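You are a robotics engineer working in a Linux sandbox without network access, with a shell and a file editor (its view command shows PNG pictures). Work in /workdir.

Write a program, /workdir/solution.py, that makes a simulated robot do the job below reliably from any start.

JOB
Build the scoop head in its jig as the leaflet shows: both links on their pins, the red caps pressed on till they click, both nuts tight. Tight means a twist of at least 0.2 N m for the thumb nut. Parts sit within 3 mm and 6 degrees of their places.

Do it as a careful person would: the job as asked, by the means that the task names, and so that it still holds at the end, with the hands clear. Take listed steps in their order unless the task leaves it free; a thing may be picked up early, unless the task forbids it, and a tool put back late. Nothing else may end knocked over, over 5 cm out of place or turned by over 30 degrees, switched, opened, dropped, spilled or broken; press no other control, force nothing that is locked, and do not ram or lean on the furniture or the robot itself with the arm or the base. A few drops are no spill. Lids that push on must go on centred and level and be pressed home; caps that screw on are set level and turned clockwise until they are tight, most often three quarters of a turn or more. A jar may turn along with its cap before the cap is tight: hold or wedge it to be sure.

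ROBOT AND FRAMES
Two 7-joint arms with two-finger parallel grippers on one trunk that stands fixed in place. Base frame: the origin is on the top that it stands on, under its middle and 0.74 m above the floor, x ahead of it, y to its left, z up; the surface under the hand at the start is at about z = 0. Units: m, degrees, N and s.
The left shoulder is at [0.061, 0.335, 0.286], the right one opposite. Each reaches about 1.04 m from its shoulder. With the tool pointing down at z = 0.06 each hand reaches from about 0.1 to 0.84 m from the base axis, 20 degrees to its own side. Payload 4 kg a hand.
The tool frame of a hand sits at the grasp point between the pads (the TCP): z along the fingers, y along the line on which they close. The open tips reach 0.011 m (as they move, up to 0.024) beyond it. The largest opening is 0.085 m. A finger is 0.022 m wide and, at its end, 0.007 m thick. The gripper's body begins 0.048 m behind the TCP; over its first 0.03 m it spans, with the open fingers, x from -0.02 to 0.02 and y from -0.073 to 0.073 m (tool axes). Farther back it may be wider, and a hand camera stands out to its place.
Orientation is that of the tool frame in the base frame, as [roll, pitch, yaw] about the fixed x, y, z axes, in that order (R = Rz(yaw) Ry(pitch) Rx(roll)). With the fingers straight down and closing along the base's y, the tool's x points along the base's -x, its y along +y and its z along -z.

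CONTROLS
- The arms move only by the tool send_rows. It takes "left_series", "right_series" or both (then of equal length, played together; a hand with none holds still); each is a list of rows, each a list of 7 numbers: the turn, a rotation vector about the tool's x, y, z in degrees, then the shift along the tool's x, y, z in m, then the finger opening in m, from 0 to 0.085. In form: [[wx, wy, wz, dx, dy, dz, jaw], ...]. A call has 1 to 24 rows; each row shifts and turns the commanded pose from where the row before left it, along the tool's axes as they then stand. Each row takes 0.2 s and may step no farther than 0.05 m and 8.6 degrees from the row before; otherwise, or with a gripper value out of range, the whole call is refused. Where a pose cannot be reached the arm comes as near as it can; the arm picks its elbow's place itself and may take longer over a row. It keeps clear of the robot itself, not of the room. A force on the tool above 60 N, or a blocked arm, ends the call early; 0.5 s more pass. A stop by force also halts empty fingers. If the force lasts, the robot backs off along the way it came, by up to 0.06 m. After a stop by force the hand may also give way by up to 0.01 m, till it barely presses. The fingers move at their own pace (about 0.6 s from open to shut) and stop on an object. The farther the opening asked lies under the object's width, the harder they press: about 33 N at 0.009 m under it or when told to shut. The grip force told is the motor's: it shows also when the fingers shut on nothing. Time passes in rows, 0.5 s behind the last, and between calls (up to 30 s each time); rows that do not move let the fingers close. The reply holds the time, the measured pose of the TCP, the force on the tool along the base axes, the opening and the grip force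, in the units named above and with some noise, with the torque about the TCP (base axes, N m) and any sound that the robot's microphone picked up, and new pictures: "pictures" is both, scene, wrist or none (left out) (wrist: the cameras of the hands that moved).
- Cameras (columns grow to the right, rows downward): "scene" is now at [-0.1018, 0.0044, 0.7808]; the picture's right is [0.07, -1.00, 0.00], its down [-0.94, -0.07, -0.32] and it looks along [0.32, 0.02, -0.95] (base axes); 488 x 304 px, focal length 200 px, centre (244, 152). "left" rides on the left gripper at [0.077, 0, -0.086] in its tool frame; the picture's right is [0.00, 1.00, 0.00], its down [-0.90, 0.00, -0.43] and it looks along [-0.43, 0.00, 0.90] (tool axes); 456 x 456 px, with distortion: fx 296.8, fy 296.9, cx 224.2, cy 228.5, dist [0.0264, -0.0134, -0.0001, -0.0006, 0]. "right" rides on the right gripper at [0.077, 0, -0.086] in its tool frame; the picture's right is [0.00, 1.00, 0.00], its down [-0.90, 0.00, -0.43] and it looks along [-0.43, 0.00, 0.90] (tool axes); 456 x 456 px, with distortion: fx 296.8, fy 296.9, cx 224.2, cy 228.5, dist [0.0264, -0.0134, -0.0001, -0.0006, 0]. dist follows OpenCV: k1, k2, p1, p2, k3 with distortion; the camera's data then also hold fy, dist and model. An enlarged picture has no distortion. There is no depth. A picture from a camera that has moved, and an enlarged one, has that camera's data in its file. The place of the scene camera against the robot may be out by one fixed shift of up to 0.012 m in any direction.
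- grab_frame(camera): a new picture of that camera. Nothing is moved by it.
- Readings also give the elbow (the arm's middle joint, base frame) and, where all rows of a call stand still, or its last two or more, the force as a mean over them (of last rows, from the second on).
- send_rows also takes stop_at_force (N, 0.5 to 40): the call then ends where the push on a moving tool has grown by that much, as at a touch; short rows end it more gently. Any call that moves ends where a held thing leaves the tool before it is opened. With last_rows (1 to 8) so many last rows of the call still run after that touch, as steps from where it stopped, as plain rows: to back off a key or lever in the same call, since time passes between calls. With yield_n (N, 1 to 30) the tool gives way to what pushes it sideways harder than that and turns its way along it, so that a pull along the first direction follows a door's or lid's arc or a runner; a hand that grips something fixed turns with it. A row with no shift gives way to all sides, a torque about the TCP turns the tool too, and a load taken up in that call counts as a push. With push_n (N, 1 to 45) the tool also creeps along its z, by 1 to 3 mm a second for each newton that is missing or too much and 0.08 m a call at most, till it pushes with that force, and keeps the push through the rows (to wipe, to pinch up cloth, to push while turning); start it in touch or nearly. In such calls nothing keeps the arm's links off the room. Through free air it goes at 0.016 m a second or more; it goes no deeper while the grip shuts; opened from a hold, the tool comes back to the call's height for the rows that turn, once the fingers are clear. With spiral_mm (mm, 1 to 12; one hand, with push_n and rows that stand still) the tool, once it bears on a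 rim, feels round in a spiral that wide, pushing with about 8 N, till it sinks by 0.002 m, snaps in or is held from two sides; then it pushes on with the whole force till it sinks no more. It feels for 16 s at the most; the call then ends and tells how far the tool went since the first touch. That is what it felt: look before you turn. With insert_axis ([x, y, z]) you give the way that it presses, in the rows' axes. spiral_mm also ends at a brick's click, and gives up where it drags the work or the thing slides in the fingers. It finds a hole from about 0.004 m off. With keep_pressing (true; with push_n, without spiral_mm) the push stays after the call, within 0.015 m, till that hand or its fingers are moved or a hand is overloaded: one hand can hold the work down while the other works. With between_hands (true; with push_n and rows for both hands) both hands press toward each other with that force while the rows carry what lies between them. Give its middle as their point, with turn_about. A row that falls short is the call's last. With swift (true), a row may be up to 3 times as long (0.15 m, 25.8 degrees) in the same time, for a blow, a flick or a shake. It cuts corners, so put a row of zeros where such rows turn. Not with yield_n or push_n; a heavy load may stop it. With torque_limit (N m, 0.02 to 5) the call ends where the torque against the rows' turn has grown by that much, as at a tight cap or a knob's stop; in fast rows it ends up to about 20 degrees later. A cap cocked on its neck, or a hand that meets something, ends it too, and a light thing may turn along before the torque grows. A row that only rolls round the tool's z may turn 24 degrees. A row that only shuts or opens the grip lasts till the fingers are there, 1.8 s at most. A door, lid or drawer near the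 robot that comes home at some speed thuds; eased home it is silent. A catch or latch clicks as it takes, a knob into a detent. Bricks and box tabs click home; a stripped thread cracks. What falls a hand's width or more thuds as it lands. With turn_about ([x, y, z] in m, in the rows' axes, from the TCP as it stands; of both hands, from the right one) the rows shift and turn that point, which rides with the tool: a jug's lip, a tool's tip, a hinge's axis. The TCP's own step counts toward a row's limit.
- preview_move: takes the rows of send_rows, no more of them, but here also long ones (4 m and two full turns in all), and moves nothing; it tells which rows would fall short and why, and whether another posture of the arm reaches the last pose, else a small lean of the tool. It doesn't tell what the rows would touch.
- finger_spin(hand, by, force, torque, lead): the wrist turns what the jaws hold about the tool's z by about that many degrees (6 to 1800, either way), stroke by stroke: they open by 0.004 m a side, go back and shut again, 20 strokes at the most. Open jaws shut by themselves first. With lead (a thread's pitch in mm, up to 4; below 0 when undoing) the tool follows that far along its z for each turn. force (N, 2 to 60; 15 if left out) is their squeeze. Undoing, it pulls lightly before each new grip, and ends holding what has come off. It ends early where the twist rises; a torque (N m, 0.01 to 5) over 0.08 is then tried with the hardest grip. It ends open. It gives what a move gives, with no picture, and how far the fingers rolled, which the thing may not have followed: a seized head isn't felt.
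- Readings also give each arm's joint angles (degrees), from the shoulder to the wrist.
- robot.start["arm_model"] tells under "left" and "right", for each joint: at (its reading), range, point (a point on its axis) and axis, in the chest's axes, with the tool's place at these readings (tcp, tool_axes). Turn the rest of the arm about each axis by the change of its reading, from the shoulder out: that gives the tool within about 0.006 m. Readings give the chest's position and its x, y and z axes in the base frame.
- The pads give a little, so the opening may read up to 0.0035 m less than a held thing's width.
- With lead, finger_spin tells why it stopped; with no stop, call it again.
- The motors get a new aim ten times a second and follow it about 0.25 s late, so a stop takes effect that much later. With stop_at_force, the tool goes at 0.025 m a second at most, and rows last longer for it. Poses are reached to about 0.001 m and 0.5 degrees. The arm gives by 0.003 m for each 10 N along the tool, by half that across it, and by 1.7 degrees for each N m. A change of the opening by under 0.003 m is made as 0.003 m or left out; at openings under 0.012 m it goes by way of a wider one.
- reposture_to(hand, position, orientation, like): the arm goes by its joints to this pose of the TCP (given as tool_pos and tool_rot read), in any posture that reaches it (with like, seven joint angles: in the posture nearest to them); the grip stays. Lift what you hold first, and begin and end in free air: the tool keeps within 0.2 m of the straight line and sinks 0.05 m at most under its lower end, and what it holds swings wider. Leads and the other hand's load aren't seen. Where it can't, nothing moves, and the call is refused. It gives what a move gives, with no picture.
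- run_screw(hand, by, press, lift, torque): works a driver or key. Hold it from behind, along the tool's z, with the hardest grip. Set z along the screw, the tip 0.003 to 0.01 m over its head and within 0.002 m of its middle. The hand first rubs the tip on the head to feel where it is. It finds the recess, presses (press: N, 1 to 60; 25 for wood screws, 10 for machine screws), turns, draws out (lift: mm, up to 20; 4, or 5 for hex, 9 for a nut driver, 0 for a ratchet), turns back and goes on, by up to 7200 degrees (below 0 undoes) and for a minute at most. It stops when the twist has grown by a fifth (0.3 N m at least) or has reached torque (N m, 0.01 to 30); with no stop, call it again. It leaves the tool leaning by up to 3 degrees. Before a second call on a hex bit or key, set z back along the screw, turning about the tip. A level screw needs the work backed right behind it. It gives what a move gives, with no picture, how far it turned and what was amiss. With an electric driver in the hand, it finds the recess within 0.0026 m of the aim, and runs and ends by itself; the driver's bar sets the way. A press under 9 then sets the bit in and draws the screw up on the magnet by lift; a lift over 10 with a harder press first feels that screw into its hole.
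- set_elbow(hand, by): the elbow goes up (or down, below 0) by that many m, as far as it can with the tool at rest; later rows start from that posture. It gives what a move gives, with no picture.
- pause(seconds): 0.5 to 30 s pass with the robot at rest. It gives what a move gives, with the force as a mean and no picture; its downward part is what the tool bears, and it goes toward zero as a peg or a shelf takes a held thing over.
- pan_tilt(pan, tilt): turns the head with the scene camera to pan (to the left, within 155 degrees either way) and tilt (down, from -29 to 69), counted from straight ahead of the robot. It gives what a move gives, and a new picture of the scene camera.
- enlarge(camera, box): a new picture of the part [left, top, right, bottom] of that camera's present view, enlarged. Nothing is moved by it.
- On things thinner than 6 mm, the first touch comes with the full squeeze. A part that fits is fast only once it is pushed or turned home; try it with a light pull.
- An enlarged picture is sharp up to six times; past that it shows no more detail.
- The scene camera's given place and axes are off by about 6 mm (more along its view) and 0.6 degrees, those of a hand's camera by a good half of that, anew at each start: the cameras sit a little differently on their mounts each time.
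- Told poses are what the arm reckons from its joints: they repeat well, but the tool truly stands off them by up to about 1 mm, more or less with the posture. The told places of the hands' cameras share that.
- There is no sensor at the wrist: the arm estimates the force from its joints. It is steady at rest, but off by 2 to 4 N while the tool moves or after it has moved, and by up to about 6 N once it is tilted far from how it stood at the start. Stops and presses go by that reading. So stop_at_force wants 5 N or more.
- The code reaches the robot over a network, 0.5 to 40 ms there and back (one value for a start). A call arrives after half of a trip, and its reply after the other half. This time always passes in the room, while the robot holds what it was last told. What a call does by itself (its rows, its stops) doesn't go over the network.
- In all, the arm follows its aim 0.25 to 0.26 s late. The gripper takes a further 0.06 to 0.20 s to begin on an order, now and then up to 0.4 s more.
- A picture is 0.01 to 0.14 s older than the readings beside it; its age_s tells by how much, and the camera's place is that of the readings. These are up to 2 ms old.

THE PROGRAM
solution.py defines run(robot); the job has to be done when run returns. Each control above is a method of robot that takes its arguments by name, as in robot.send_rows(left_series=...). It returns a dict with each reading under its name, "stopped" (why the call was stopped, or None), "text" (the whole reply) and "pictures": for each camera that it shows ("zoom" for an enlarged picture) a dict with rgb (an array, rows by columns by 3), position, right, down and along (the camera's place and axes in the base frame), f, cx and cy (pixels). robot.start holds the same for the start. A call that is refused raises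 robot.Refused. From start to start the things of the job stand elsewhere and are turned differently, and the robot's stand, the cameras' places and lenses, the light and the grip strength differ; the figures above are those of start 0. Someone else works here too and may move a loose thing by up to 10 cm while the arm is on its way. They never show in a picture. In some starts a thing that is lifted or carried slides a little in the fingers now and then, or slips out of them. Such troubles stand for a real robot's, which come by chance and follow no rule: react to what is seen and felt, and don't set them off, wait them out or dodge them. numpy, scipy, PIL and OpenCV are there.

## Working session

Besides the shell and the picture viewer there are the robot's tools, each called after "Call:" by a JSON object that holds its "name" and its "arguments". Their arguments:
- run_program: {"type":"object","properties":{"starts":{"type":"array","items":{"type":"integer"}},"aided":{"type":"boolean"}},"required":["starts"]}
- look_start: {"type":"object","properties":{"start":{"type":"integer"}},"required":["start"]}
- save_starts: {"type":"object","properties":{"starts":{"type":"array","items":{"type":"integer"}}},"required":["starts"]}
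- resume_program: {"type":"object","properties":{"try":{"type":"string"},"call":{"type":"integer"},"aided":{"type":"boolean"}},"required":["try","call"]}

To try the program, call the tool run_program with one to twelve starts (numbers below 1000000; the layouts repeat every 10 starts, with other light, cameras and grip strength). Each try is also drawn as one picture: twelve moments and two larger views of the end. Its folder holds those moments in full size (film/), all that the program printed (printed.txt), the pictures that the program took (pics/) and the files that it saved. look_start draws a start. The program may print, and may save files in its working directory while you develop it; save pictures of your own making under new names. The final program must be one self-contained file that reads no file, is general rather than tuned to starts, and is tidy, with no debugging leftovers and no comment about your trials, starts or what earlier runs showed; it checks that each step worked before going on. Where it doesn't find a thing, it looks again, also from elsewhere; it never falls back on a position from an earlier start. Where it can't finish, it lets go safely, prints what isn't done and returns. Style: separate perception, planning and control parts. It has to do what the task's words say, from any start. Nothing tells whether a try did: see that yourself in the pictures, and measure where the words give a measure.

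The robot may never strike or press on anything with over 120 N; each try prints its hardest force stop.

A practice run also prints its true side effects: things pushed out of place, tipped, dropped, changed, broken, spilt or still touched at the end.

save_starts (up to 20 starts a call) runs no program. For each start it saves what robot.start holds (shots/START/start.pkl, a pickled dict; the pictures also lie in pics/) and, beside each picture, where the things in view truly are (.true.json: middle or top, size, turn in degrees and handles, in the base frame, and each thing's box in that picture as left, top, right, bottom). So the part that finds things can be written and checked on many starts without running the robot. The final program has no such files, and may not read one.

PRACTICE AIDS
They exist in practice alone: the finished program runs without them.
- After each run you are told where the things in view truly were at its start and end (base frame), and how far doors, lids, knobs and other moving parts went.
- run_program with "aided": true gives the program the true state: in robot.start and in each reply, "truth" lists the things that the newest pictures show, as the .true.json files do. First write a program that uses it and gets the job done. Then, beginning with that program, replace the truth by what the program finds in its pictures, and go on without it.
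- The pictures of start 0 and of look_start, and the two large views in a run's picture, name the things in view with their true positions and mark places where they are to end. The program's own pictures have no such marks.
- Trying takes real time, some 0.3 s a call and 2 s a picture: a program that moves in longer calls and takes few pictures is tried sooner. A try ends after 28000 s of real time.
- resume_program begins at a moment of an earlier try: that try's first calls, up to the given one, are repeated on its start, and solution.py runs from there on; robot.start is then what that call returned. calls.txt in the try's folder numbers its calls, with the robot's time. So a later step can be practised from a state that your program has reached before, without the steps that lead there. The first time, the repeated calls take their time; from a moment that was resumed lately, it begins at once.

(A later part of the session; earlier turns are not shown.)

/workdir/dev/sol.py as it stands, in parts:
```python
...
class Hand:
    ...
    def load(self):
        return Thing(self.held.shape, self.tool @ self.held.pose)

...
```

```bash
cd /workdir; sed -n 331,700p src/70_job.py
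```

```text
        if route is None:
            raise Trouble(f"the hands found no way to pass the {shape.name}")
        taker.fly(route, self.room(taker))
        giver.check_load()
        try:
            if taker.line(grasp, 10, stop_at_force=10)["stopped"]:
                raise Trouble(f"the fingers met something at the {shape.name}")
            taker.take(shape, plan.onward, grasp)
            giver.release(HANDOVER_PLAY)
        finally:
            idle = giver if taker.held else taker
            idle.line(idle.tool @ STAND_OFF, 10)
        self.lay_aside(taker)
        if taker.held:
            raise Trouble(f"no place was found for the {shape.name}")

    def put_down(self, hand, pose):
        """Sets the held part on the table, after a look whether the place is still free."""
        held = hand.held
        self.go_over(hand, pose @ inv(held.pose))
        view = hand.picture()
        _, shown = self.look_at_load(hand)
        view.blank_out(hand.load, 4)
        self.scene.update(view)
        goal = pose @ inv(held.pose)
        if self.room(hand).low_clearance(goal, hand.outline) < 3:
            raise Trouble(f"the place for the {held.shape.name} is taken")
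        hand.line(raised(goal, 25), 20)
        if hand.lower(17, 8):
            raise Trouble(f"the {held.shape.name} met something on its way down")
        hand.lower(11, 6, 1.5)
        if not shown:
            self.scene.astray.add(held.shape)
        sure = shown and (lean_of(pose) > 1 or held.shape in self.scene.astray)
        self.scene.loose.append(Thing(held.shape, pose, sure))
        hand.release(8 if shown else 26)
        hand.rise(gently=16)

    def lay_aside(self, hand):
        """Puts the held part down at some free place."""
        room, load = self.room(hand, as_if_alone=True), hand.load
        goals = (goal for place in free_poses(self.scene, load, load.centre)
                 for ease, goal in placings(room, load.shape, place, hand.hold, 8, 4)[:1] if ease > 5)
        for goal in itertools.islice(goals, 0, 40, 8):
            with suppress(Trouble):
                self.put_down(hand, goal)
            if not hand.held:
                return
            hand.rise()

    def fetch(self, shape, seat):
        """Gets a part of this kind into a hand that can seat it. Returns the hand and its plan.

        A part that has fallen on the jig is taken first, and what lies on top of a part is moved before it.
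        """
        scene = self.scene
        for _ in range(8):
            self.search(shape)
            parts = [part for part in scene.of_kind(shape) if not scene.riders(part)]
            parts, goal = (parts, seat) if parts else (scene.riders(scene.of_kind(shape)[0])[:1], None)
            hand, plan = self.choose([[part for part in parts if scene.on_jig(part) == fallen]
                                      for fallen in (True, False)], goal)
            self.calibrate(hand)
            part, views = self.look_at_part(hand, plan)
            if scene.riders(part):
                continue
            taker, plan = self.choose([[part]], goal, hand)
            if taker is hand:
                self.pick(hand, plan, views)
                if plan.direct:
                    return hand, plan
                if plan.onward:
                    self.hand_over(hand, plan)
                else:
                    self.put_down(hand, plan.goal)
        raise Trouble(f"the {shape.name} could not be brought to the jig")


class Job(Worker):
    """The steps of the leaflet."""

    def __init__(self, robot):
        super().__init__(robot)
        self.holds = {}     # by step, the hand that put the part in and its pose at that

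    # ---- getting a part over its pins ----

    def landing(self, step, spin=0.0):
        """The pose in the jig that a part is lowered to; a round part may be turned as is handy."""
        return shift(*step.short) @ step.seat(self.scene.fitted) @ turn(2, 0 if step.shape.symmetry else spin)

    def aim(self, hand, step, spin):
        """Looks at the jig and the held part. Returns the tool's pose with the part lowered."""
        scene, held = self.scene, hand.held
        landing = self.landing(step, spin)
        aside = shift(y=14 * np.sign(landing[1, 3]) * (step.shape is LINK))
        self.go_over(hand, scene.jig.pose @ landing @ aside @ inv(held.pose))
        wide = hand.picture()
        close, shown = self.look_at_load(hand)
        if not shown or abs(to_step(hand.hold.pose @ held.pose)[3:]).max() > 10:
            raise Trouble(f"the {held.shape.name} lies askew in the fingers")
        if not scene.measure_jig([wide, close], hand.load.solids):
            hand.calibrated = False
            raise Trouble("the jig is not where it was")
        if step.shape in (LINK, CAP):
            scene.measure_linkage([wide, close], hand.load.solids)
        if out_of_reach(scene.fitted):
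            raise Trouble("the slider has slipped back")
        return scene.jig.pose @ self.landing(step, spin) @ inv(held.pose)

    def slide_on(self, hand, step, goal):
        """Lowers the part over its pins, feeling for them where it catches. Returns whether it is down."""
        def height():
            return hand.tool[2, 3] - goal[2, 3]

        leeway = 2.0 if step.shape is COVER else 4.0    # the part may have tilted a little in the fingers
        hand.lower(height() + 3 * step.rests, 8, 3)
        for way in np.diff(FEELING_PATH, axis=0, prepend=0):
            before = height()
            if before < leeway:
                break
            hand.feel(self.scene.jig.pose[:3, :2] @ way, 6)
            if 2 < height() < before - 1.5:
                hand.lower(height() + 3 * step.rests, 12, 3)
        hand.check_load()
        return height() < leeway

    def insert(self, hand, step, spin):
        for _ in range(3):
            goal = self.aim(hand, step, spin)
            hand.line(lifted(goal, hand.outline), 20)
            hand.align(raised(goal, step.entry - self.landing(step)[2, 3] + 3))
            if self.slide_on(hand, step, goal):
                return
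            hand.rise(gently=6)
        raise Trouble(f"the {step.name} did not go on")

    # ---- bringing it home ----

    def press(self, hand, step, force):
        """Pushes on a part with the fingertips, one on each side of any pin. Returns its height above its seat."""
        opening = 0.0 if step.shape in (CAP, LINK) else 9.0
        hand.set_opening(opening)
        top = (self.scene.jig.pose @ step.seat(self.scene.fitted))[2, 3] + step.shape.grip.top + tip_reach(opening)
        hand.lower(hand.tool[2, 3] - top + 1 + force / 4, force, 3)
        return hand.tool[2, 3] - top

    def let_go(self, hand, step):
        hand.release(6)

    def push_forward(self, hand, step=None):
        """Moves the slider along its slots until it stops against the bushes."""
        jig = self.scene.jig.pose
        hand.line(raised(hand.tool, 2))
        hand.line(jig @ shift(14) @ inv(jig) @ hand.tool, 1.5, stop_at_force=11)
        hand.release(6)

    def close_up(self):
        """Grips the slider again where it lies, and pushes it forward."""
        hand, pose = self.holds["slider"]
        hand.opening = SLIDER.grip.width + 10
        self.go_over(hand, pose)
        hand.align(raised(pose, 20))
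        if hand.lower(19, 8):
            raise Trouble("the fingers met something at the slider")
        hand.set_opening(0)
        self.push_forward(hand)
        self.scene.fitted["slider"].pose = shift(SLIDER_X, 0, BLOCK_TOP)
        hand.rise(gently=16)

    def press_down(self, hand, step):
        """Lets go of a jaw that leaves the fingers no room, and pushes it the rest of the way."""
        hand.release(3)
        hand.line(raised(hand.tool, step.shape.grip.depth + 4), 5)
        self.press(hand, step, 10)

    def snap_on(self, hand, step):
        """Presses a cap until it is heard to click."""
        for _ in range(3):
            if not self.rig.heard_click():
                hand.lower(5, 12, 1.5)
        hand.release(6)

    def screw_down(self, hand, step):
        """Turns a nut down its stud until it is tight."""
        hand.line(raised(hand.tool, 1))
        if not any(hand.spin(TIGHTENING) >= TIGHT for _ in range(8)):
            raise GiveUp(f"the {step.name} did not get tight")

    def put_in(self, hand, step, spin):
        self.rig.sounds.clear()
        self.insert(hand, step, spin)
        self.holds[step.name] = hand, hand.tool.copy()
        step.finish(self, hand, step)
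        self.scene.fitted[step.name] = Thing(step.shape, step.seat(self.scene.fitted))
        hand.rise(gently=16)

    # ---- checking it ----

    def seen_in_place(self, hand, step):
        scene, attitude = self.scene, hand.tool
        part = scene.fitted[step.name]
        for side in (0, 50, -50):
            with suppress(Trouble):
                view = self.look(hand, Thing(part.shape, scene.jig.pose @ part.pose), turn(2, side) @ attitude, 170)
                scene.measure_jig([view])
                scene.measure_linkage([view])
                seat = step.seat(scene.fitted)
                fit = scene.measure_fitted([view], part, part.pose, firmness(1, 1, 1, 0.3, 0.3, 1))
                if fit.support > 0.55 and apart(fit.pose, seat) < 2.5 and abs(fit.pose[2, 3] - seat[2, 3]) < 2:
                    return True
        return False

    def check(self, step):
        """Makes sure that a part is home, after a push if need be. If it is not, it counts as loose again."""
        scene, (hand, pose) = self.scene, self.holds[step.name]
        if (step.shape is not CAP or self.rig.heard_click()) and self.seen_in_place(hand, step):
            return
        self.go_over(hand, pose)
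        height = self.press(hand, step, 30 if step.shape is CAP else 12)
        hand.rise(gently=8)
        fast = step.shape is NUT or step.shape is CAP and self.rig.heard_click()
        if abs(height) > 2 or not (fast or self.seen_in_place(hand, step)):
            part = scene.fitted.pop(step.name)
            stray = Thing(part.shape, raised(scene.jig.pose @ part.pose, max(height, 0)))
            scene.lose(stray)
            scene.loose.append(stray)
            raise Trouble(f"the {step.name} is not in its place")

    # ---- the whole job ----

    def do(self, step):
        self.search(JIG)
        if any(hand.held for hand in self.rig.hands):
            raise Trouble("a hand is not free")
        if step.name not in self.scene.fitted:
            if out_of_reach(self.scene.fitted):
                self.close_up()
            hand, plan = self.fetch(step.shape, self.landing(step))
            self.put_in(hand, step, yaw_of(inv(self.scene.jig.pose) @ plan.goal))
        self.check(step)

    def recover(self):
        """Brings the hands up into free air, with nothing in them."""
        for hand in self.rig.hands:
            with suppress(Trouble):
                hand.rise(gently=8 * (lowest(hand.tool, hand.outline) < SAFE_LEVEL - 5))
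                if hand.held:
                    self.lay_aside(hand)

    def stand_back(self):
        """Takes both arms away from the middle of the table, so that neither is in the other's way."""
        for hand in self.rig.hands:
            with suppress(Trouble):
                self.make_way(hand, beads((100, 0, 300), (600, 0, 300), 120))

    def persist(self, step):
        """Tries a step until it has worked."""
        for attempt in range(10):
            try:
                self.margin = WIDE_MARGIN if attempt < 4 else NARROW_MARGIN
                return self.do(step)
            except Trouble as trouble:
                print(f"{step.name}: {trouble}")
                self.recover()
                if attempt % 3 == 2:
                    self.stand_back()
        raise GiveUp(f"the {step.name} could not be put in")

    def run(self):
        steps = leaflet_steps()
        try:
            while steps:
                self.persist(steps[0])
                steps.pop(0)
            print("The scoop head is built.")
        except Exception as reason:
            print(f"Stopped: {reason}. Not done: {', '.join(step.name for step in steps)}.")
            self.recover()
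        for hand in self.rig.hands:
            with suppress(Trouble):
                hand.rise(180)


def run(robot):
    Job(robot).run()
```

```bash
cd /workdir; cat src/60_control.py; cat dev/cfg.py dev/hook.py dev/ed.py
```

```text
# =============================================================================
# Control
# =============================================================================

class Trouble(Exception):
    """Something went wrong that another try may put right."""


class GiveUp(Exception):
    """The job cannot be finished."""


def camera_pose(picture):
    pose = shift(*1000 * np.asarray(picture["position"]))
    u, _, vt = np.linalg.svd(np.array([picture["right"], picture["down"], picture["along"]]).T)
    pose[:3, :3] = u @ vt
    return pose


class Hand:
    """One arm with its gripper and its camera."""

    AIM_STEP, AIM_TURN = 1.09, 0.5      # the arm takes its aims in steps of this size

    def __init__(self, rig, name):
        self.rig, self.name = rig, name
        start = rig.robot.start
        foot, shoulder = 1000 * (np.array(start["arm_model"][name]["point"][:2]) + start["chest position"])
        self.model = ArmModel(name, (*foot[:2], shoulder[2]))
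        self.read(start)
        picture = start["pictures"][name]
        self.told_mount = self.mount = inv(self.tool) @ camera_pose(picture)
        self.lens = picture["f"], np.array([picture["cx"], picture["cy"]]), len(picture["rgb"])
        self.table_colour = None
        self.opening = WIDEST_OPENING
        self.held = None        # a Thing with its pose in the tool frame
        self.hold = None        # the way in which it was taken
        self.gripped = 0.0      # the opening that the fingers read with it
        self.calibrated = False
        self.waiting = False    # whether it stands out of the other's way

    def read(self, reply):
        value = lambda key: np.array(reply[f"{self.name}_{key}"], float)
        self.tool = shift(*1000 * value("tool_pos"))
        self.tool[:3, :3] = Rotation.from_euler("xyz", value("tool_rot"), degrees=True).as_matrix()
        self.joints, self.elbow = value("joint angles"), 1000 * value("elbow")
        self.force, self.torque, self.width = value("force"), value("torque"), 1000 * float(value("width"))

    @property
    def outline(self):
        """The hand and its load as balls in the tool frame."""
        balls = hand_balls(min(self.width, WIDEST_OPENING))
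        return np.r_[balls, carry_balls(self.held.pose, self.held.shape.balls)] if self.held else balls

    @property
    def envelope(self):
        """The outline, with the fingers also where they are about to go."""
        return self.outline if self.held else np.r_[self.outline, finger_balls(self.opening)]

    @property
    def load(self):
        return Thing(self.held.shape, self.tool @ self.held.pose)

    @property
    def body(self):
        return np.r_[self.model.column, self.model.body(self.tool, self.outline, self.elbow)]

    # ---- moving ----

    def send(self, steps, **options):
        """Plays steps (shift, turn) in the tool's axes. Returns the reply to the last call."""
        rows = [[*map(float, step[3:]), *(float(mm) / 1000 for mm in step[:3]), self.opening / 1000]
                for step in steps]
        for first in range(0, len(rows), 24):
            reply = self.rig.call("send_rows", **{f"{self.name}_series": rows[first:first + 24]}, **options)
            if reply["stopped"]:
                break
        return reply

    def follow(self, poses, **options):
        return self.send([to_step(inv(a) @ b) for a, b in zip([self.tool] + poses, poses)], **options)

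    def line(self, goal, stride=25.0, **options):
        step = to_step(inv(self.tool) @ goal)
        count = math.ceil(max(np.linalg.norm(step[:3]), 5.5 * np.linalg.norm(step[3:]), 0.01) / stride)
        return self.follow([self.tool @ from_step(step * (i + 1) / count) for i in range(count)], **options)

    def via(self, poses, stride):
        """Goes in straight lines through some poses."""
        for pose in poses:
            if abs(self.error_to(pose)).max() > 1.5:
                self.line(pose, stride)

    def error_to(self, goal):
        """The shift and the turn, about the base's axes, that are left to the goal."""
        return np.r_[goal[:3, 3] - self.tool[:3, 3], to_step(goal @ inv(self.tool))[3:]]

    def align(self, goal):
        """Comes as close to a pose nearby as the arm's steps allow."""
        self.line(goal, 10)
        steps = np.repeat([self.AIM_STEP, self.AIM_TURN], 3)
        for _ in range(3):
            error = self.error_to(goal)
            error = np.round(error / steps) * steps * (abs(error) > 0.6 * steps)
            if not error.any():
                break
            self.line(shift(*self.tool[:3, 3] + error[:3]) @ from_step([0, 0, 0, *error[3:]])
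                      @ shift(*-self.tool[:3, 3]) @ self.tool)

    def lower(self, by, force, stride=5.0):
        """Goes straight down until it meets that force. Returns whether it did."""
        return bool(self.line(raised(self.tool, -by), stride, stop_at_force=force)["stopped"])

    def feel(self, way, force):
        """Slides along a short way, given in the base frame, while pushing lightly down."""
        step = np.r_[way @ self.tool[:3, :3] / 2, 0, 0, 0]
        return self.send([step, step], push_n=force)

    def rise(self, level=SAFE_LEVEL, gently=0.0):
        if gently:
            self.line(raised(self.tool, gently), 4)
        goal = lifted(self.tool, self.outline, level)
        if goal[2, 3] > self.tool[2, 3] + 1:
            self.line(goal, 20)

    def set_opening(self, opening):
        self.opening = float(np.clip(opening, 0, WIDEST_OPENING))
        return self.send([np.zeros(6)])

    def take(self, shape, hold, grasp):
        """Shuts the fingers on a part; `grasp` is where the tool would stand for exactly that hold."""
        opening = self.opening
        self.set_opening(0)
        if abs(self.width - hold.width + 1) > 3:
            self.set_opening(opening)
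            raise Trouble(f"the fingers did not get the {shape.name}")
        x, _, z = (inv(self.tool) @ grasp)[:3, 3]
        self.held, self.hold, self.gripped = Thing(shape, shift(x, 0, z) @ inv(hold.pose)), hold, self.width

    def release(self, play):
        """Opens the fingers that much wider than the part."""
        self.set_opening(max(self.hold.width, self.width) + play)
        self.held = None

    def spin(self, torque):
        """Turns a nut clockwise for a while and lets go. Returns the twist that it met, or 0."""
        reply = self.rig.call("finger_spin", hand=self.name, by=1800, force=15, torque=torque, lead=NUT_PITCH)
        self.held, self.opening = None, self.width
        reason = reply["stopped"] or ""
        slipping = re.search(r"about ([\d.]+) N m", reason)
        return torque if "rose to the torque" in reason else float(slipping[1]) if slipping else 0.0

    def tidy_posture(self, room):
        """Brings the elbow back on top, which the plans count on, if there is room for that."""
        posture = self.model.posture(self.tool)
        if posture is None or (math.dist(self.elbow, self.model.frames(posture)[0]) < 75 and not (
                (abs(self.joints) > 135) & (abs(self.joints) > abs(posture) + 8))[::2].any()):
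            return True
        hand = self.outline
        least = min(0.0, room.clearance(self.tool, hand, self.elbow) - 3)
        for joints in np.linspace(self.joints, posture, 9)[1:-1]:
            elbow, tool = self.model.frames(joints)
            if room.clearance(tool, hand, elbow) < least or room.low_clearance(tool, hand) < 10:
                return False
        try:
            self.rig.call("reposture_to", hand=self.name, position=(self.tool[:3, 3] / 1000).tolist(),
                          orientation=Rotation.from_matrix(self.tool[:3, :3]).as_euler("xyz", degrees=True).tolist(),
                          like=posture.tolist())
        except Trouble:
            return False
        return True

    def fly(self, route, room):
        """Follows a route through the air and checks that it got there."""
        self.waiting = False
        for leg in route:
            for part in np.array_split(np.arange(len(leg)), math.ceil(len(leg) / 14)):
                goal = leg[part[-1]]
                reply = self.follow([leg[i] for i in part])
                self.check_load()
                error = self.error_to(goal)
                if reply["stopped"] or np.linalg.norm(error[:3]) > 8 or np.linalg.norm(error[3:]) > 3:
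                    raise Trouble(f"the {self.name} arm fell short on its way")
                self.tidy_posture(room)

    def check_load(self):
        if self.held and self.width < 1.5:
            self.rig.dropped.append(self.load)
            self.held = None
            raise Trouble(f"the {self.rig.dropped[-1].shape.name} slipped out")
        if self.held and abs(self.width - self.gripped) > 4:
            self.gripped = self.width
            raise Trouble(f"the {self.held.shape.name} shifted in the fingers")

    # ---- looking ----

    def picture(self, target=None, half_size=0.0):
        """A view of that much round a target, or of all that the camera sees."""
        self.rig.settle()
        focal, centre, size = self.lens
        half, middle = size // 2, np.array([size // 2] * 2)
        if target is not None:
            seen = carry(inv(self.tool @ self.mount), target)
            half = int(np.clip(focal * half_size / seen[2], size / 12, size / 2))
            middle = np.clip(centre + focal * seen[:2] / seen[2], half, size - half).astype(int)
        box = [int(edge) for edge in (*middle - half, *middle + half)]
        picture = self.rig.robot.enlarge(camera=self.name, box=box)["pictures"]["zoom"]
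        self.tool[:3, :3] = (camera_pose(picture) @ inv(self.told_mount))[:3, :3]
        if target is None:
            self.table_colour = table_colour(picture["rgb"])
        opening = self.hold.width + 0.5 if self.held else min(self.width, WIDEST_OPENING)
        own = carry_balls(self.tool, hand_balls(opening) + (0, 0, 0, 1))
        others = np.r_[MAST, self.model.column, self.rig.other(self).body] + (0, 0, 0, 3)
        return View(picture["rgb"], self.tool @ self.mount, picture["f"],
                    (picture["cx"] - 0.5, picture["cy"] - 0.5), self.table_colour, np.r_[own, others])


class Rig:
    """The robot: its two hands and its head camera."""

    def __init__(self, robot):
        self.robot = robot
        self.hands = [Hand(self, "left"), Hand(self, "right")]
        self.sounds = []
        self.dropped = []       # the parts that slipped out, each where that was noticed
        self.head_offset = np.zeros(3)
        self.at_rest = True

    def other(self, hand):
        return self.hands[hand is self.hands[0]]

    def call(self, control, **arguments):
        try:
            reply = getattr(self.robot, control)(**arguments)
        except self.robot.Refused as refusal:
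            raise Trouble(f"{control} was refused: {refusal}") from refusal
        for hand in self.hands:
            hand.read(reply)
        self.at_rest = control == "pause"
        self.sounds += [line for line in reply["text"].splitlines() if line.startswith("heard")]
        return reply

    def settle(self):
        """Lets the arms come to rest, since a picture is older than the readings beside it."""
        if not self.at_rest:
            self.call("pause", seconds=0.5)

    def heard_click(self):
        return any("snap" in sound or "click" in sound for sound in self.sounds)

    def overview(self):
        """The head camera's view, put together from enlarged tiles."""
        height, width = self.robot.start["pictures"]["scene"]["rgb"].shape[:2]
        w, h = width // 4, height // 4
        tiles = [[self.robot.enlarge(camera="scene", box=[w * i, h * j, w * i + w, h * j + h])["pictures"]["zoom"]
                  for i in range(4)] for j in range(4)]
        rgb = np.vstack([np.hstack([tile["rgb"] for tile in row]) for row in tiles])
        first = tiles[0][0]
        balls = np.concatenate([MAST] + [hand.body for hand in self.hands]) + (0, 0, 0, 8)
        return View(rgb, shift(*self.head_offset) @ camera_pose(first), first["f"],
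                    (first["cx"] - 0.5, first["cy"] - 0.5), table_colour(rgb), balls)
import json,sys,subprocess
c=dict(trace='calibrate search look_at_part examine hand_over look_at_load choose pick put_down aim slide_on insert make_way lay_aside press seen_in_place stand_back'.split())
for a in sys.argv[1:]:
    k,v=a.split('=');c[k]=int(v) if v.isdigit() else v
json.dump(c,open('/workdir/dev/cfg.json','w'))
subprocess.run(['python3','/workdir/dev/build.py','hook'])
# ---------------- dev hook ----------------
import pickle, os, time, traceback, json, io, functools
np.set_printoptions(precision=2,suppress=True,linewidth=220,legacy='1.25')
CFG=json.load(open('/workdir/dev/cfg.json'))
_G=globals(); _T0=time.time(); _LOG=open('log.txt','w'); _N=[0]; _LAST={}; _SHOTS=[]; _TRUE={}
def log(*a): print(f'[{_N[0]} {time.time()-_T0:.0f}s t={_LAST.get("time",0):.0f}]',*a,file=_LOG,flush=True)
class Proxy:
    def __init__(s,r): s.__dict__['r']=r
    def __getattr__(s,n):
        f=getattr(s.r,n)
        if n in('start','Refused'): return f
        def g(**k):
            _N[0]+=1
            try: r=f(**k)
            except Exception as e:
                log('  REFUSED',n,e); raise
            if 'time' in r: _LAST.update(r)
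            tr=r.get('truth') or []
            if isinstance(tr,dict): tr=[t for k in tr.values() if isinstance(k,list) for t in k]
            for t in tr:
                if 'centre' not in t: continue
                c=np.array(t['centre'])*1000; old=_TRUE.setdefault(t['name'],[])
                if c[2]<90 and not any(math.dist(o[0],c)<4 and abs(o[1]-t.get('tilt',0))<8 for o in old):
                    old.append((c,t.get('tilt',0))); log('  TRUE',t['name'],c.round(1),'tilt',t.get('tilt'))
            if n not in('enlarge','grab_frame'):
                h='left' if 'left_series' in k or k.get('hand')=='left' else 'right'
                o={a:b for a,b in k.items() if a not in('left_series','right_series','hand','position','orientation','like')}
                rows=k.get(h+'_series')
                extra=[l for l in r['text'].split('\n') if l.strip() and not l.startswith(('time','left_','right_','chest','head pan'))]
                log('  .',n,h[0],len(rows) if rows else '',o or '',np.array(r[h+'_tool_pos'])*1000,np.array(r[h+'_tool_rot']),'w',round(r[h+'_width']*1000,1),'F',np.array(r[h+'_force']),'|',' '.join(extra)[:400])
            return r
        return g
_SH={s.name:s for s in [JIG,BOARD,LEAFLET,*PARTS_LIST]}
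class _P(pickle.Pickler):
    def persistent_id(s,o):
        if isinstance(o,Shape): return ('shape',o.name)
        if isinstance(o,Proxy): return ('robot','')
        if isinstance(o,type) and _G.get(o.__name__) is o and o.__module__==Job.__module__: return ('cls',o.__name__)
def _load(path,robot):
    class U(pickle.Unpickler):
        def persistent_load(s,p): return _SH[p[1]] if p[0]=='shape' else robot if p[0]=='robot' else _G[p[1]]
    return U(open(path,'rb')).load()
def save(name,obj): 
    os.makedirs('st',exist_ok=True); _P(open(f'st/{_N[0]:04d}_{name.replace(" ","_")}.pkl','wb')).dump(obj)
def desc(p): return f'({p[0,3]:.1f},{p[1,3]:.1f},{p[2,3]:.1f} yaw {yaw_of(p):.1f} lean {lean_of(p):.1f})'
def overlay(v,things,name):
    k=1.5 if len(v.rgb)<600 else 1
    im=cv2.resize(v.rgb,None,fx=k,fy=k,interpolation=cv2.INTER_CUBIC);im=(255*(im/255.)**.7).astype(np.uint8)
    for t in things:
        eye=carry(inv(t.pose),v.eye);e=t.shape.edges_from(eye);e=e[~t.shape.solids.grown(-.15).hide(eye,e[:,:3])]
        P=carry(t.pose,e[:,:3]);P=P[~balls_hide(v.robot_balls,v.eye,P)]
        for u in v.project(P):
            if abs(u).max()<4000: cv2.circle(im,(int(((u[0]+.5)*k-.5)*16),int(((u[1]+.5)*k-.5)*16)),16,(255,0,255),-1,cv2.LINE_AA,4)
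    os.makedirs('ov',exist_ok=True); cv2.imwrite(f'ov/{v.n:04d}_{name.replace(" ","_")}.png',im[...,::-1])
_vinit=View.__init__
def _vi(s,*a):
    _vinit(s,*a); s.n=_N[0]
    if CFG.get('views',1): save('view',dict(s.__dict__))
View.__init__=_vi
_fit=fit_edges; _QUIET=[0]
def fit_edges(views,shape,guess,prior,reach,others=Solids()):
    f=_fit(views,shape,guess,prior,reach,others)
    if not _QUIET[0]:
        log('    fit',shape.name,[v.n for v in views],desc(f.pose),'d',to_step(inv(guess)@f.pose),'sup',round(f.support,2))
        for v in views[-1:]: overlay(v,[Thing(shape,f.pose)],shape.name)
        if CFG.get('views',1): save('fit_'+shape.name,([v.n for v in views],shape,guess,prior,reach,others.pieces,f.pose))
    return f
_upd=Scene.update
def _u(s,v):
    _QUIET[0]+=1; t=time.time(); _upd(s,v); _QUIET[0]-=1
    log('  update',round(time.time()-t,1),'s','; '.join(f'{t.shape.name} {t.centre[0]:.0f},{t.centre[1]:.0f},{t.pose[2,3]:.0f}' for t in s.loose)); overlay(v,s.loose+s.assembly(),'scene')
Scene.update=_u
def trace(cls,name,show=lambda r:''):
    f=getattr(cls,name)
    @functools.wraps(f)
    def g(s,*a,**k):
        t=time.time(); log(name,*[getattr(x,'name',None) or (desc(x) if isinstance(x,np.ndarray) and x.shape==(4,4) else '') for x in a])
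        try: r=f(s,*a,**k)
        except (Trouble,GiveUp) as e:
            if not getattr(e,'logged',0): log('  !!',type(e).__name__,e); e.logged=1
            raise
        x=show(r)
        if x: log(f'  {name} ->',x,f'{time.time()-t:.1f}s')
        return r
    setattr(cls,name,g)
def dplan(r):
    h,p=r; return f'{h.name} {p.part.shape.name} at {desc(p.part.pose)} grasp {desc(p.grasp)} open {p.opening} merit {p.merit:.0f} direct {p.direct} onward {p.onward is not None} rest {lean_of(p.hold.rest):.0f} goal {desc(p.goal)}'
for n in CFG.get('trace',[]):
    if hasattr(Job,n): trace(Job,n,dplan if n=='choose' else lambda r:str(r) if isinstance(r,(bool,float,np.floating)) else '')
_cal=calibrate
def calibrate(m,s):
    r=_cal(m,s); log('  calib',*([to_step(inv(m)@r[0]),desc(r[1]),[to_step(inv(r[1])@t@r[0]@inv(t@m)@f.pose) for t,f in s]] if r else ['FAILED'])); return r
def quiet(name,show):
    f=_G[name]
    def g(*a,**k):
        _QUIET[0]+=1
        try: r=f(*a,**k)
        finally: _QUIET[0]-=1
        if not _QUIET[0]:
            views,shape,guess=show(*a)
            log('    '+name,shape.name,[v.n for v in views],desc(r.pose),'d',to_step(inv(guess)@r.pose),'sup',round(r.support,2)); overlay(views[0],[Thing(shape,r.pose)],shape.name)
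            if CFG.get('views',1): save(name+'_'+shape.name,([v.n for v in views],shape,guess,r.pose))
        return r
    _G[name]=g
quiet('fit_loose',lambda vs,p,o:(vs,p.shape,p.pose))
quiet('fit_fallen',lambda vs,sh,m,*a:(vs[::-1],sh,shift(*m)))
_sus=Scene.suspects
def _s(s,v,sh):
    _QUIET[0]+=1; t=time.time(); r=_sus(s,v,sh); _QUIET[0]-=1
    log('  suspects',v.n,round(time.time()-t,1),'s',[f'{t.centre.round()} {lean_of(t.pose):.0f}' for t in r]); overlay(v,r,'suspects'); return r
Scene.suspects=_s
_fly=Hand.fly; _RNG=np.random.default_rng(); _DROP={}
def _fl(s,route,room):
    if s.held and route and CFG.get('drop') and _LAST.get('step') not in _DROP:
        _DROP[_LAST['step']]=d=(_RNG.random()*100<CFG['drop']) if not CFG.get('only') else any(x in _LAST['step'] for x in CFG['only'].split(','))
        if d:
            P=[p for leg in route for p in leg]; k=int(_RNG.integers(len(P)))+1
            for i in range(0,k,14): s.follow(P[i:min(k,i+14)])
            log('=== INJECT DROP',s.held.shape.name,desc(s.tool))
            s.set_opening(min(85,s.hold.width+14)); s.set_opening(0); s.check_load()
    return _fly(s,route,room)
Hand.fly=_fl
quiet('fit_held',lambda v,h,t:([v],h.shape,t@h.pose))
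quiet('best_fit',lambda vs,sh,gs,*a:(vs,sh,gs[0]))
_do=Job.do
class Halt(BaseException): pass
def _d(s,step):
    save('job_'+step.name,s); log('=== STEP',step.name); _LAST['step']=step.name
    if step.name==CFG.get('stop'): raise Halt
    try: return _do(s,step)
    except (Trouble,GiveUp) as e:
        if not getattr(e,'logged',0): log('  !!',type(e).__name__,e)
        raise
    except Exception:
        log('  !! CRASH',traceback.format_exc()); raise
Job.do=_d
_fin=Job.put_in
def _f(s,hand,step,seat):
    save('held_'+step.name,(s,hand,step.name,seat))
    if step.name==CFG.get('hold'): raise Halt
    return _fin(s,hand,step,seat)
Job.put_in=_f
_tidy=Hand.tidy_posture
def _t(s,room):
    p=s.model.posture(s.tool)
    if 0: log('    drift',np.round(s.joints-p),'q',np.round(s.joints),'elbow',round(math.dist(s.elbow,s.model.frames(p)[0])))
    return _tidy(s,room)
Hand.tidy_posture=_t
def run(robot):
    robot=Proxy(robot)
    try:
        if CFG.get('resume'):
            _N[0]=int(os.path.basename(CFG['resume'])[:4]); job=_load(CFG['resume'],robot)
            if isinstance(job,tuple):
                job,hand,name,seat=job; step=[x for x in leaflet_steps() if x.name==name][0]
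                _G.update(hand=hand,step=step,seat=seat)
                if not CFG.get('exec'):
                    try: job.put_in(hand,step,seat)
                    except Trouble: job.recover()
        else: job=Job(robot)
        if CFG.get('exec'): exec(open(CFG['exec']).read(),{**_G,'job':job,'robot':robot})
        else: job.run()
    except Halt: print('halt')
    except Exception:
        log(traceback.format_exc()); print(traceback.format_exc()[-500:])
    print('calls',_N[0],'real',round(time.time()-_T0),'sim',_LAST.get('time'))
def sub(f,a,b):
    f='/workdir/src/'+[x for x in __import__('os').listdir('/workdir/src') if x.startswith(f)][0]
    s=open(f).read(); assert s.count(a)==1,(f,a,s.count(a)); open(f,'w').write(s.replace(a,b))
def cut(f,a,b,new):
    f='/workdir/src/'+[x for x in __import__('os').listdir('/workdir/src') if x.startswith(f)][0]
    s=open(f).read(); assert s.count(a)==1,(f,a,s.count(a)); i=s.index(a); j=s.index(b,i+1) if b else len(s); open(f,'w').write(s[:i]+new+s[j:])
```

```bash
cd /workdir; cat dev/dry.py; cat dev/jigbench.py; ls; ls dev
```

```text
"""dry run of the job's planning, with true poses in place of pictures"""
import os; os.environ['OMP_NUM_THREADS']='1'; os.environ['OPENBLAS_NUM_THREADS']='1'
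from off import *
from top import top
import sol,copy,traceback,types
def base_scenes():
    f='/workdir/dev/dry_scenes.pkl'
    if not os.path.exists(f):
        out={}
        for s in range(10):
            st,v=mosaic(10+s);sc=Scene(v);sc.update(v)
            st={k:x for k,x in st.items()}; st['pictures']={k:{**p,'rgb':np.zeros((456,1))} for k,p in st['pictures'].items()}
            out[s]=(st,sc.table.pose,sc.table.half,sc.leaflet.pose,sc.jig.pose,[(t.shape.name,t.pose) for t in sc.loose],v.pose)
        pickle.dump(out,open(f,'wb'))
    return pickle.load(open(f,'rb'))
B=base_scenes()
class TooLong(BaseException): pass
class World:
    def __init__(w,i,j,seed):
        w.rng=rng=np.random.default_rng(seed); w.start,tp,half,lp,jp,_,w.head=copy.deepcopy(B[i])
        w.table=Table(tp,half);w.leaflet=Thing(LEAFLET,lp);w.jig=Thing(JIG,jp)
        things=[Thing(SH[n],jp@inv(B[j][4])@p) for n,p in B[j][5]]
        w.things=[]
        for t in sorted(things,key=lambda t:-t.shape.radius):
            if i==j or (t.pose[2,3]<5 and w.ok(t)): w.things.append(t)
            elif t.pose[2,3]>5 and any(o.shape in(BOARD,COVER) and o.solids.distance([(*t.centre[:2],4)])[0]<0 for o in w.things): w.things.append(t)
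        for sh,n in PARTS_LIST.items():
            while sum(t.shape is sh for t in w.things)<n:
                r,a=rng.uniform(150,480),rng.uniform(0,360)
                t=Thing(sh,flat(*carry(jp@turn(2,a),(r,0,0))[:2],0,rng.uniform(0,360)))
                if w.ok(t): w.things.append(t)
        if 100<=seed<200:
            for t in w.things:
                if not t.shape.symmetry and rng.random()<.3 and t.pose[2,3]<5: t.pose=shift(*t.pose[:2,3])@tipped(t.shape,turn(2,rng.uniform(0,360))@turn(1,180 if t.shape is NUT else 90))
        w.pdrop=0 if seed<200 else .025 if seed==200 else .06;w.drops=[];w.want=0;w.time=0;w.calls=0;w.events=[]
    def ok(w,t):
        p=carry(t.pose,t.shape.corners)*(1,1,0)+(0,0,4)
        p=np.r_[p,carry(t.pose,t.shape.marks)*(1,1,0)+(0,0,4)]
        if w.table.inset(p).min()<30 or np.hypot(*t.centre[:2])>800 or (w.leaflet.solids.hide(w.head[:3,3],p)).any(): return False
        if solids_of([w.jig,w.leaflet]+[o for o in w.things if o is not t]).distance(p).min()<22: return False
        return ball_gap(np.c_[p,np.zeros(len(p))],np.r_[[(0,0,0,112),(60,330,0,77),(60,-330,0,77)]])>0
def drop(w,t,fitted):
    rng=w.rng;c=t.centre
    others=solids_of([w.jig,w.leaflet]+w.things+fitted)
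    for _ in range(500):
        R=np.eye(4);R[:3,:3]=t.shape.rests[rng.integers(len(t.shape.rests))] if rng.random()<.4 else turn(0,180*rng.integers(2))[:3,:3]
        if t.shape is SLIDER and R[2,2]<-.9: R=turn(1,4.4)@R if 0 else R
        p=tipped(t.shape,turn(2,rng.uniform(0,360))@R@shift(*-t.shape.centre));p=shift(*(c[:2]+rng.normal(0,80,2)))@p
        if t.shape.reversible and lean_of(p)>90: p=p@t.shape.half_turns[0]
        for z in (0,15.7,21.4):
            t.pose=raised(p,z);P=carry(t.pose,np.r_[t.shape.corners,t.shape.marks])
            under=w.jig.solids.distance([(*t.centre[:2],z-1)])[0]<0
            if (z==0 or under) and others.distance(P).min()>-.01 and w.table.inset(P).min()>5 and ball_gap(np.c_[P,0*P[:,0]],np.r_[[(0,0,0,55),(60,330,0,55),(60,-330,0,55)]])>0:
                w.things.append(t);w.drops.append(f'{t.shape.name}@{t.centre[0]:.0f},{t.centre[1]:.0f},{z:.0f}/{lean_of(t.pose):.0f}');return
def install(w,verbose):
    def hread(s,r):
        if hasattr(s,'tool'): return
        _read(s,r)
    def send(s,steps,**o):
        for st in steps:
            s.tool=s.tool@from_step(st); w.time+=.2
            if s.model.slack(s.tool)<-6: w.events.append(f'unreachable {s.name} {desc(s.tool)} {s.model.slack(s.tool):.0f}')
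        w.time+=.6;w.calls+=1
        if w.time>1100+500*len(w.drops): raise TooLong
        q=s.model.posture(s.tool)
        if q is not None: s.joints=q;s.elbow=s.model.frames(q)[0]
        ball=np.r_[s.model.limb_balls(s.tool,s.elbow)[2:],carry_balls(s.tool,s.outline)]
        if getattr(s.rig.other(s),'held',None) and s.held: ball=ball[:-len(s.held.shape.balls)]
        ob=s.rig.other(s).body
        if s.rig.other(s).held: ob=ob[:-len(s.rig.other(s).held.shape.balls)]
        g=min(ball_gap(ball,ob),ball_gap(ball,MAST),(w.leaflet.solids.distance(ball[:,:3])-ball[:,3]).min())
        if g<0: w.events.append(f'collision {s.name} {desc(s.tool)} {g:.0f}')
        if s.opening==0 and (w.want or getattr(s,'got',None)):
            o=s.rig.other(s)
            if getattr(s,'got',None) and not getattr(o,'got',None) and s.tool[2,3]>60 and len(steps)>3 and not o and 0: pass
            if getattr(s,'got',None):
                if not getattr(o,'got',None) and lowest(s.tool,s.outline)>100 and w.rng.random()<w.pdrop and len(w.drops)<3:
                    t,rel=s.got;s.got=None;t.pose=s.tool@rel;s.width=0;drop(w,t,w.job.scene.assembly())
                    if verbose: print('   DROP',w.drops[-1])
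            elif getattr(o,'got',None):
                s.got=(o.got[0],inv(s.tool)@o.tool@o.got[1]);s.width=w.want;w.handovers+=1
            else:
                t=min((t for t in w.things if t.shape.grip),key=lambda t:t.solids.distance([carry(s.tool,(0,0,22))])[0])
                s.got=(t,inv(s.tool)@t.pose);w.things.remove(t);s.width=w.want
        else:
            if getattr(s,'got',None):
                t,rel=s.got;s.got=None;t.pose=s.tool@rel
                if getattr(s.rig.other(s),'got',None): s.width=s.opening;return {'stopped':None}
                if carry(t.pose,t.shape.corners)[:,2].min()<12: t.pose=tipped(t.shape,t.pose) if lean_of(t.pose)>8 else flat(*t.pose[:2,3],0,yaw_of(t.pose))
                if t.centre[2]<35 and w.jig.solids.distance([t.centre*(1,1,0)+(0,0,5)])[0]>0: w.things.append(t)
            s.width=s.opening
        return {'stopped':None}
    def fview(eye,pose,balls,test):
        v=types.SimpleNamespace(eye=eye,pose=pose,blank_out=lambda *a:None)
        v.shows=lambda P:test(P)&~balls_hide(balls,eye,P)&~w.leaflet.solids.hide(eye,P); return v
    def picture(s,target=None,half=0):
        cam=s.tool@s.mount
        def test(P):
            x=carry(inv(cam),P);return (abs(x[:,:2]).max(1)<.76*x[:,2])&(x[:,2]<600)
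        return fview(cam[:3,3],cam,np.r_[MAST,s.model.column,s.rig.other(s).body,carry_balls(s.tool,finger_balls(s.width))],test)
    def overview(s): return fview(w.head[:3,3],w.head,np.concatenate([MAST[:-3][MAST[:-3,2]<700]]+[h.body for h in s.hands]),lambda P:np.ones(len(P),bool))
    def sinit(s,v):
        s.table,s.leaflet,s.jig,s.loose,s.fitted,s.decoys=w.table,w.leaflet,Thing(JIG,w.jig.pose.copy()),[],{},[]
        s.astray=set();s.misses=[];s.cells=s.table.grid(20);s.seen,s.bare=np.zeros((2,len(s.cells)),bool)
    def update(s,v):
        vis=lambda t:v.shows(carry(t.pose,t.shape.marks)).mean()
        same=lambda a,b,d:a.shape is b.shape and math.dist(a.centre,b.centre)<d
        kept=[t for t in s.loose if t.sure and (vis(t)<.3 or any(same(t,x,6) for x in w.things))]
        found=[Thing(t.shape,t.pose.copy()) for t in w.things if vis(t)>.6 and not (t.shape.symmetry and t.toppled) and w.jig.solids.distance([(*t.centre[:2],5)])[0]>0 and not any(same(t,x,6) for x in kept)]
        s.loose=kept+[t for t in s.loose if not t.sure and vis(t)<.95 and not any(same(f,t,25+t.shape.radius/2) for f in found)]+found
        placed=[p.shape for p in s.fitted.values()]
        for sh,n in {**PARTS_LIST,BOARD:2}.items():
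            for st in s.of_kind(sh)[::-1][n-placed.count(sh):]: s.loose.remove(st)
        shown=v.shows(s.cells);s.seen|=shown&np.all([v.shows(s.cells+(*d,10)) for d in circle(0,0,22,4)],0)
        s.bare[shown]=solids_of(w.things+[w.jig,w.leaflet]).distance(s.cells[shown]+(0,0,3))>9
    def suspects(s,v,shape):
        return [Thing(t.shape,t.pose.copy()) for t in w.things if t.shape is shape and (v.shows(carry(t.pose,t.shape.marks))&~solids_of(s.assembly()).grown(-1).hide(v.eye,carry(t.pose,t.shape.marks))).mean()>.6]
    sol.Scene.suspects=suspects;sol.colours_show=lambda *a:True;sol.is_gone=lambda *a:False
    def look_at_part(s,hand,plan):
        if w.rng.random()<w.pmove:
            t=min(w.things,key=lambda t:math.dist(t.centre,plan.part.centre));old=t.pose
            if t.pose[2,3]<5 and not (t.shape is COVER and any(3<o.pose[2,3]<12 for o in w.things)):
                t.pose=shift(*w.rng.uniform(-70,70,2))@old@turn(2,w.rng.uniform(-20,20))
                if not w.ok(t): t.pose=old
        return _lap(s,hand,plan)
    H=sol.Hand;H.read=hread;H.send=send;H.picture=picture;H.tidy_posture=lambda s,r:True
    H.spin=lambda s,t:(s.release(12),t)[1]
    sol.Rig.overview=overview;sol.Rig.heard_click=lambda s:True
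    sol.Scene.__init__=sinit;sol.Scene.update=update
    sol.fit_edges=lambda v,sh,g,*a:Fit(g,np.eye(6),1.0)
    def fl(v,p,o):
        t=min((t for t in w.things if t.shape is p.shape),key=lambda t:math.dist(t.centre,p.centre),default=None)
        return Fit(t.pose.copy(),np.eye(6),1.0) if t and math.dist(t.centre,p.centre)<12 else Fit(p.pose,np.eye(6),0)
    sol.fit_fallen=lambda v,sh,m,*a:fl(v,Thing(sh,shift(*m-sh.centre)),None)
    def fl2(v,p,o):
        f=fl(v,p,o);return f if p.sure or lean_of(f.pose)<8 else Fit(p.pose,np.eye(6),0.5)
    sol.fit_loose=fl2
    def take(s,shape,hold,grasp):
        w.want=hold.width-1
        try: _take(s,shape,hold,grasp)
        finally: w.want=0
    H.take=take
    sol.search_colours=lambda *a:w.jig.pose;sol.colour_match=lambda *a:(1,1);sol.calibrate=lambda m,s:(m,w.jig.pose.copy())
    H.lower=lambda s,by,f,stride=5:(s.line(raised(s.tool,-by),stride),False)[1]
    sol.Worker.look_at_part=look_at_part
    def choose(s,*a,**k):
        r=_choose(s,*a,**k);h,p=r
        if verbose: print(f'   {w.time:.0f}s choose {h.name} {p.part.shape.name} {desc(p.part.pose)} grasp {desc(p.grasp)} merit {p.merit:.0f} direct {p.direct} onward {p.onward is not None}')
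        w.staged+=.5*(not p.direct);w.narrow+=s.margin<10;return r
    sol.Worker.choose=choose
    def examine(s,h,p):
        try: return _ex(s,h,p)
        except Trouble as e:
            if verbose: print('   examine',h.name,p.shape.name,p.centre,e)
            raise
    sol.Worker.examine=examine
    for n in ('verify',):
        if hasattr(sol.Job,n): setattr(sol.Job,n,lambda *a:True)
_take=sol.Hand.take;_read=sol.Hand.read;_lap=sol.Worker.look_at_part;_choose=sol.Worker.choose
_ex=sol.Worker.examine;_do=sol.Job.do
def do(s,step):
    try: return _do(s,step)
    except (Trouble,GiveUp): raise
    except Exception: sol.print(traceback.format_exc()[-700:]); raise
sol.Job.do=do
def dry(i,j,seed=0,verbose=False,pmove=.2):
    w=World(i,j,seed);w.pmove=pmove;w.staged=w.narrow=w.handovers=0;install(w,verbose);out=[]
    sol.print=lambda *a:(out.append(' '.join(map(str,a))),verbose and print('>>',*a))
    t=time.process_time();w.job=job=sol.Job(types.SimpleNamespace(start=w.start))
    import signal
    def alarm(n,f):
        w.events.insert(0,'CPU '+'<'.join(x.name for x in traceback.extract_stack(f)[::-1] if 'sol.py' in x.filename)[-200:]);raise TooLong
    signal.signal(signal.SIGALRM,alarm);signal.alarm(150)
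    try: job.run()
    except TooLong: out.append('Stopped: too long at '+str(len(job.scene.fitted)))
    except Exception: out.append(traceback.format_exc()[-600:])
    signal.alarm(0);ok=out[-1].startswith('The scoop')
    msgs=[m for k,m in enumerate(out[:-1]) if 'not where' not in m and 'slipped' not in m and m not in out[:k]]
    print(i,j,seed,'OK ' if ok else 'FAIL',f'sim {w.time:.0f} cpu {time.process_time()-t:.0f} staged {w.staged} narrow {w.narrow} ho {w.handovers}',*w.drops,msgs[:4] or '',w.events[:2] or '','' if ok else [m for m in out if m.startswith(('Stopped','Traceback'))][0][-400:].split('Not done')[0],flush=True)
    return w,job,ok
def _d(a): return dry(*a)[2]
if __name__=='__main__':
    from multiprocessing import Pool
    a=sys.argv[1:]
    if a[0]=='same': L=[(i,i,int(a[1])) for i in range(10)]
    elif a[0]=='mix':
        r=np.random.default_rng(int(a[1]));L=[(k%10,int(r.integers(10)),int(a[1])) for k in range(int(a[2]))]
    else:
        w,job,ok=dry(*map(int,a),verbose=True)
        sheet([top(job.scene,[(h.model,h.tool) for h in job.rig.hands],k=.55,extra=w.things)],c=1);sys.exit()
    with Pool(2) as p: R=p.map(_d,L,1)
    print(sum(R),'of',len(R))
from off import *
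import multiprocessing as mp
def multi(views,pose,others):
    guesses=[pose@flat(0,y,0,yaw) for y,yaw in ((0,0),(2,0),(-2,0),(0,1.3),(0,-1.3))]
    return best_fit(views,JIG,guesses,firmness(3,3,0.6,0.1,0.1,0.8),5,others)
def work(f):
    run=f.split('/')[3]; ns,shape,guess,prior,reach,pieces,res=load(f)
    try: vs=[view(run,n) for n in ns]
    except Exception: return None
    a=fit_edges(vs,JIG,guess,prior,reach,Solids(pieces))
    if a.support>0.82: return None
    t=time.time(); b=multi(vs,guess,Solids(pieces)); t=time.time()-t
    return run,ns,a.support,a.shown,desc(a.pose),b.support,desc(b.pose),t
if __name__=='__main__':
    F=[f for r in('028','029','031') for f in sorted(glob.glob(f'/workdir/runs/{r}_*/st/????_fit_jig.pkl'))]
    with mp.Pool(2) as p: R=[r for r in p.map(work,F,4) if r]
    print(len(F),len(R))
    for r in R: print(r[0][-2:],r[1],f'{r[2]:.2f} sh {r[3]:.2f}',r[4],f'-> {r[5]:.2f}',r[6],f'{r[7]:.1f}s')
dev
pics
runs
shots
solution.py
src
start0
_e.py
_l.py
_t.py
_v.py
base.py
build.py
cache_0.pkl
cache_1.pkl
cache_10.pkl
cache_11.pkl
cache_12.pkl
cache_13.pkl
cache_14.pkl
cache_15.pkl
cache_16.pkl
cache_17.pkl
cache_18.pkl
cache_19.pkl
cache_2.pkl
cache_20.pkl
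cache_21.pkl
cache_22.pkl
cache_23.pkl
cache_24.pkl
cache_25.pkl
cache_26.pkl
cache_27.pkl
cache_28.pkl
cache_29.pkl
cache_3.pkl
cache_30.pkl
cache_31.pkl
cache_32.pkl
cache_33.pkl
cache_34.pkl
cache_35.pkl
cache_36.pkl
cache_37.pkl
cache_5.pkl
cache_6.pkl
cache_7.pkl
cache_8.pkl
cache_9.pkl
cfg.json
cfg.py
checks.py
colstat.py
dbg.py
drops.py
dry.py
dry_scenes.pkl
ed.py
exams.py
fp.pkl
fp.py
fp2.py
heldbench.pkl
heldbench.py
heldset.py
hook.py
jigbench.py
jigfit.pkl
jigfit2.pkl
lg.sh
links.py
m_jig.py
m_jig2.py
m_parts.py
m_parts2.py
meas.py
mont.py
o.txt
o2.txt
off.py
scenes.pkl
settle.py
sheet.py
sliderbench.pkl
sliderbench.py
sliderx.py
slides.py
sol.py
src_024
src_025
src_025b
src_028
src_029
src_mid
t1.py
t3.sh
t_drop.py
t_plan.py
t_scene.py
t_sus.py
t_take.py
top.py
tri.py
unused.py
x1.py
x2.py
```

```bash
cd /workdir; python3 - <<'E'
import json,glob,collections
c=collections.Counter()
for f in sorted(glob.glob('shots/*/pics/*scene*.true.json')):
    d=json.load(open(f))
    L=d if isinstance(d,list) else [t for k in d.values() if isinstance(k,list) for t in k]
    for t in L:
        if isinstance(t,dict) and t.get('tilt',0) and abs(t.get('tilt',0))>5: c[(t['name'],round(t['tilt']))]+=1
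print(c)
E
grep -h "update" runs/031_start69/log.txt | sed -n '/nut/p' | awk '{print $1}' | wc -l
```

```text
Counter({('thumb nut', 51): 2})
41
```

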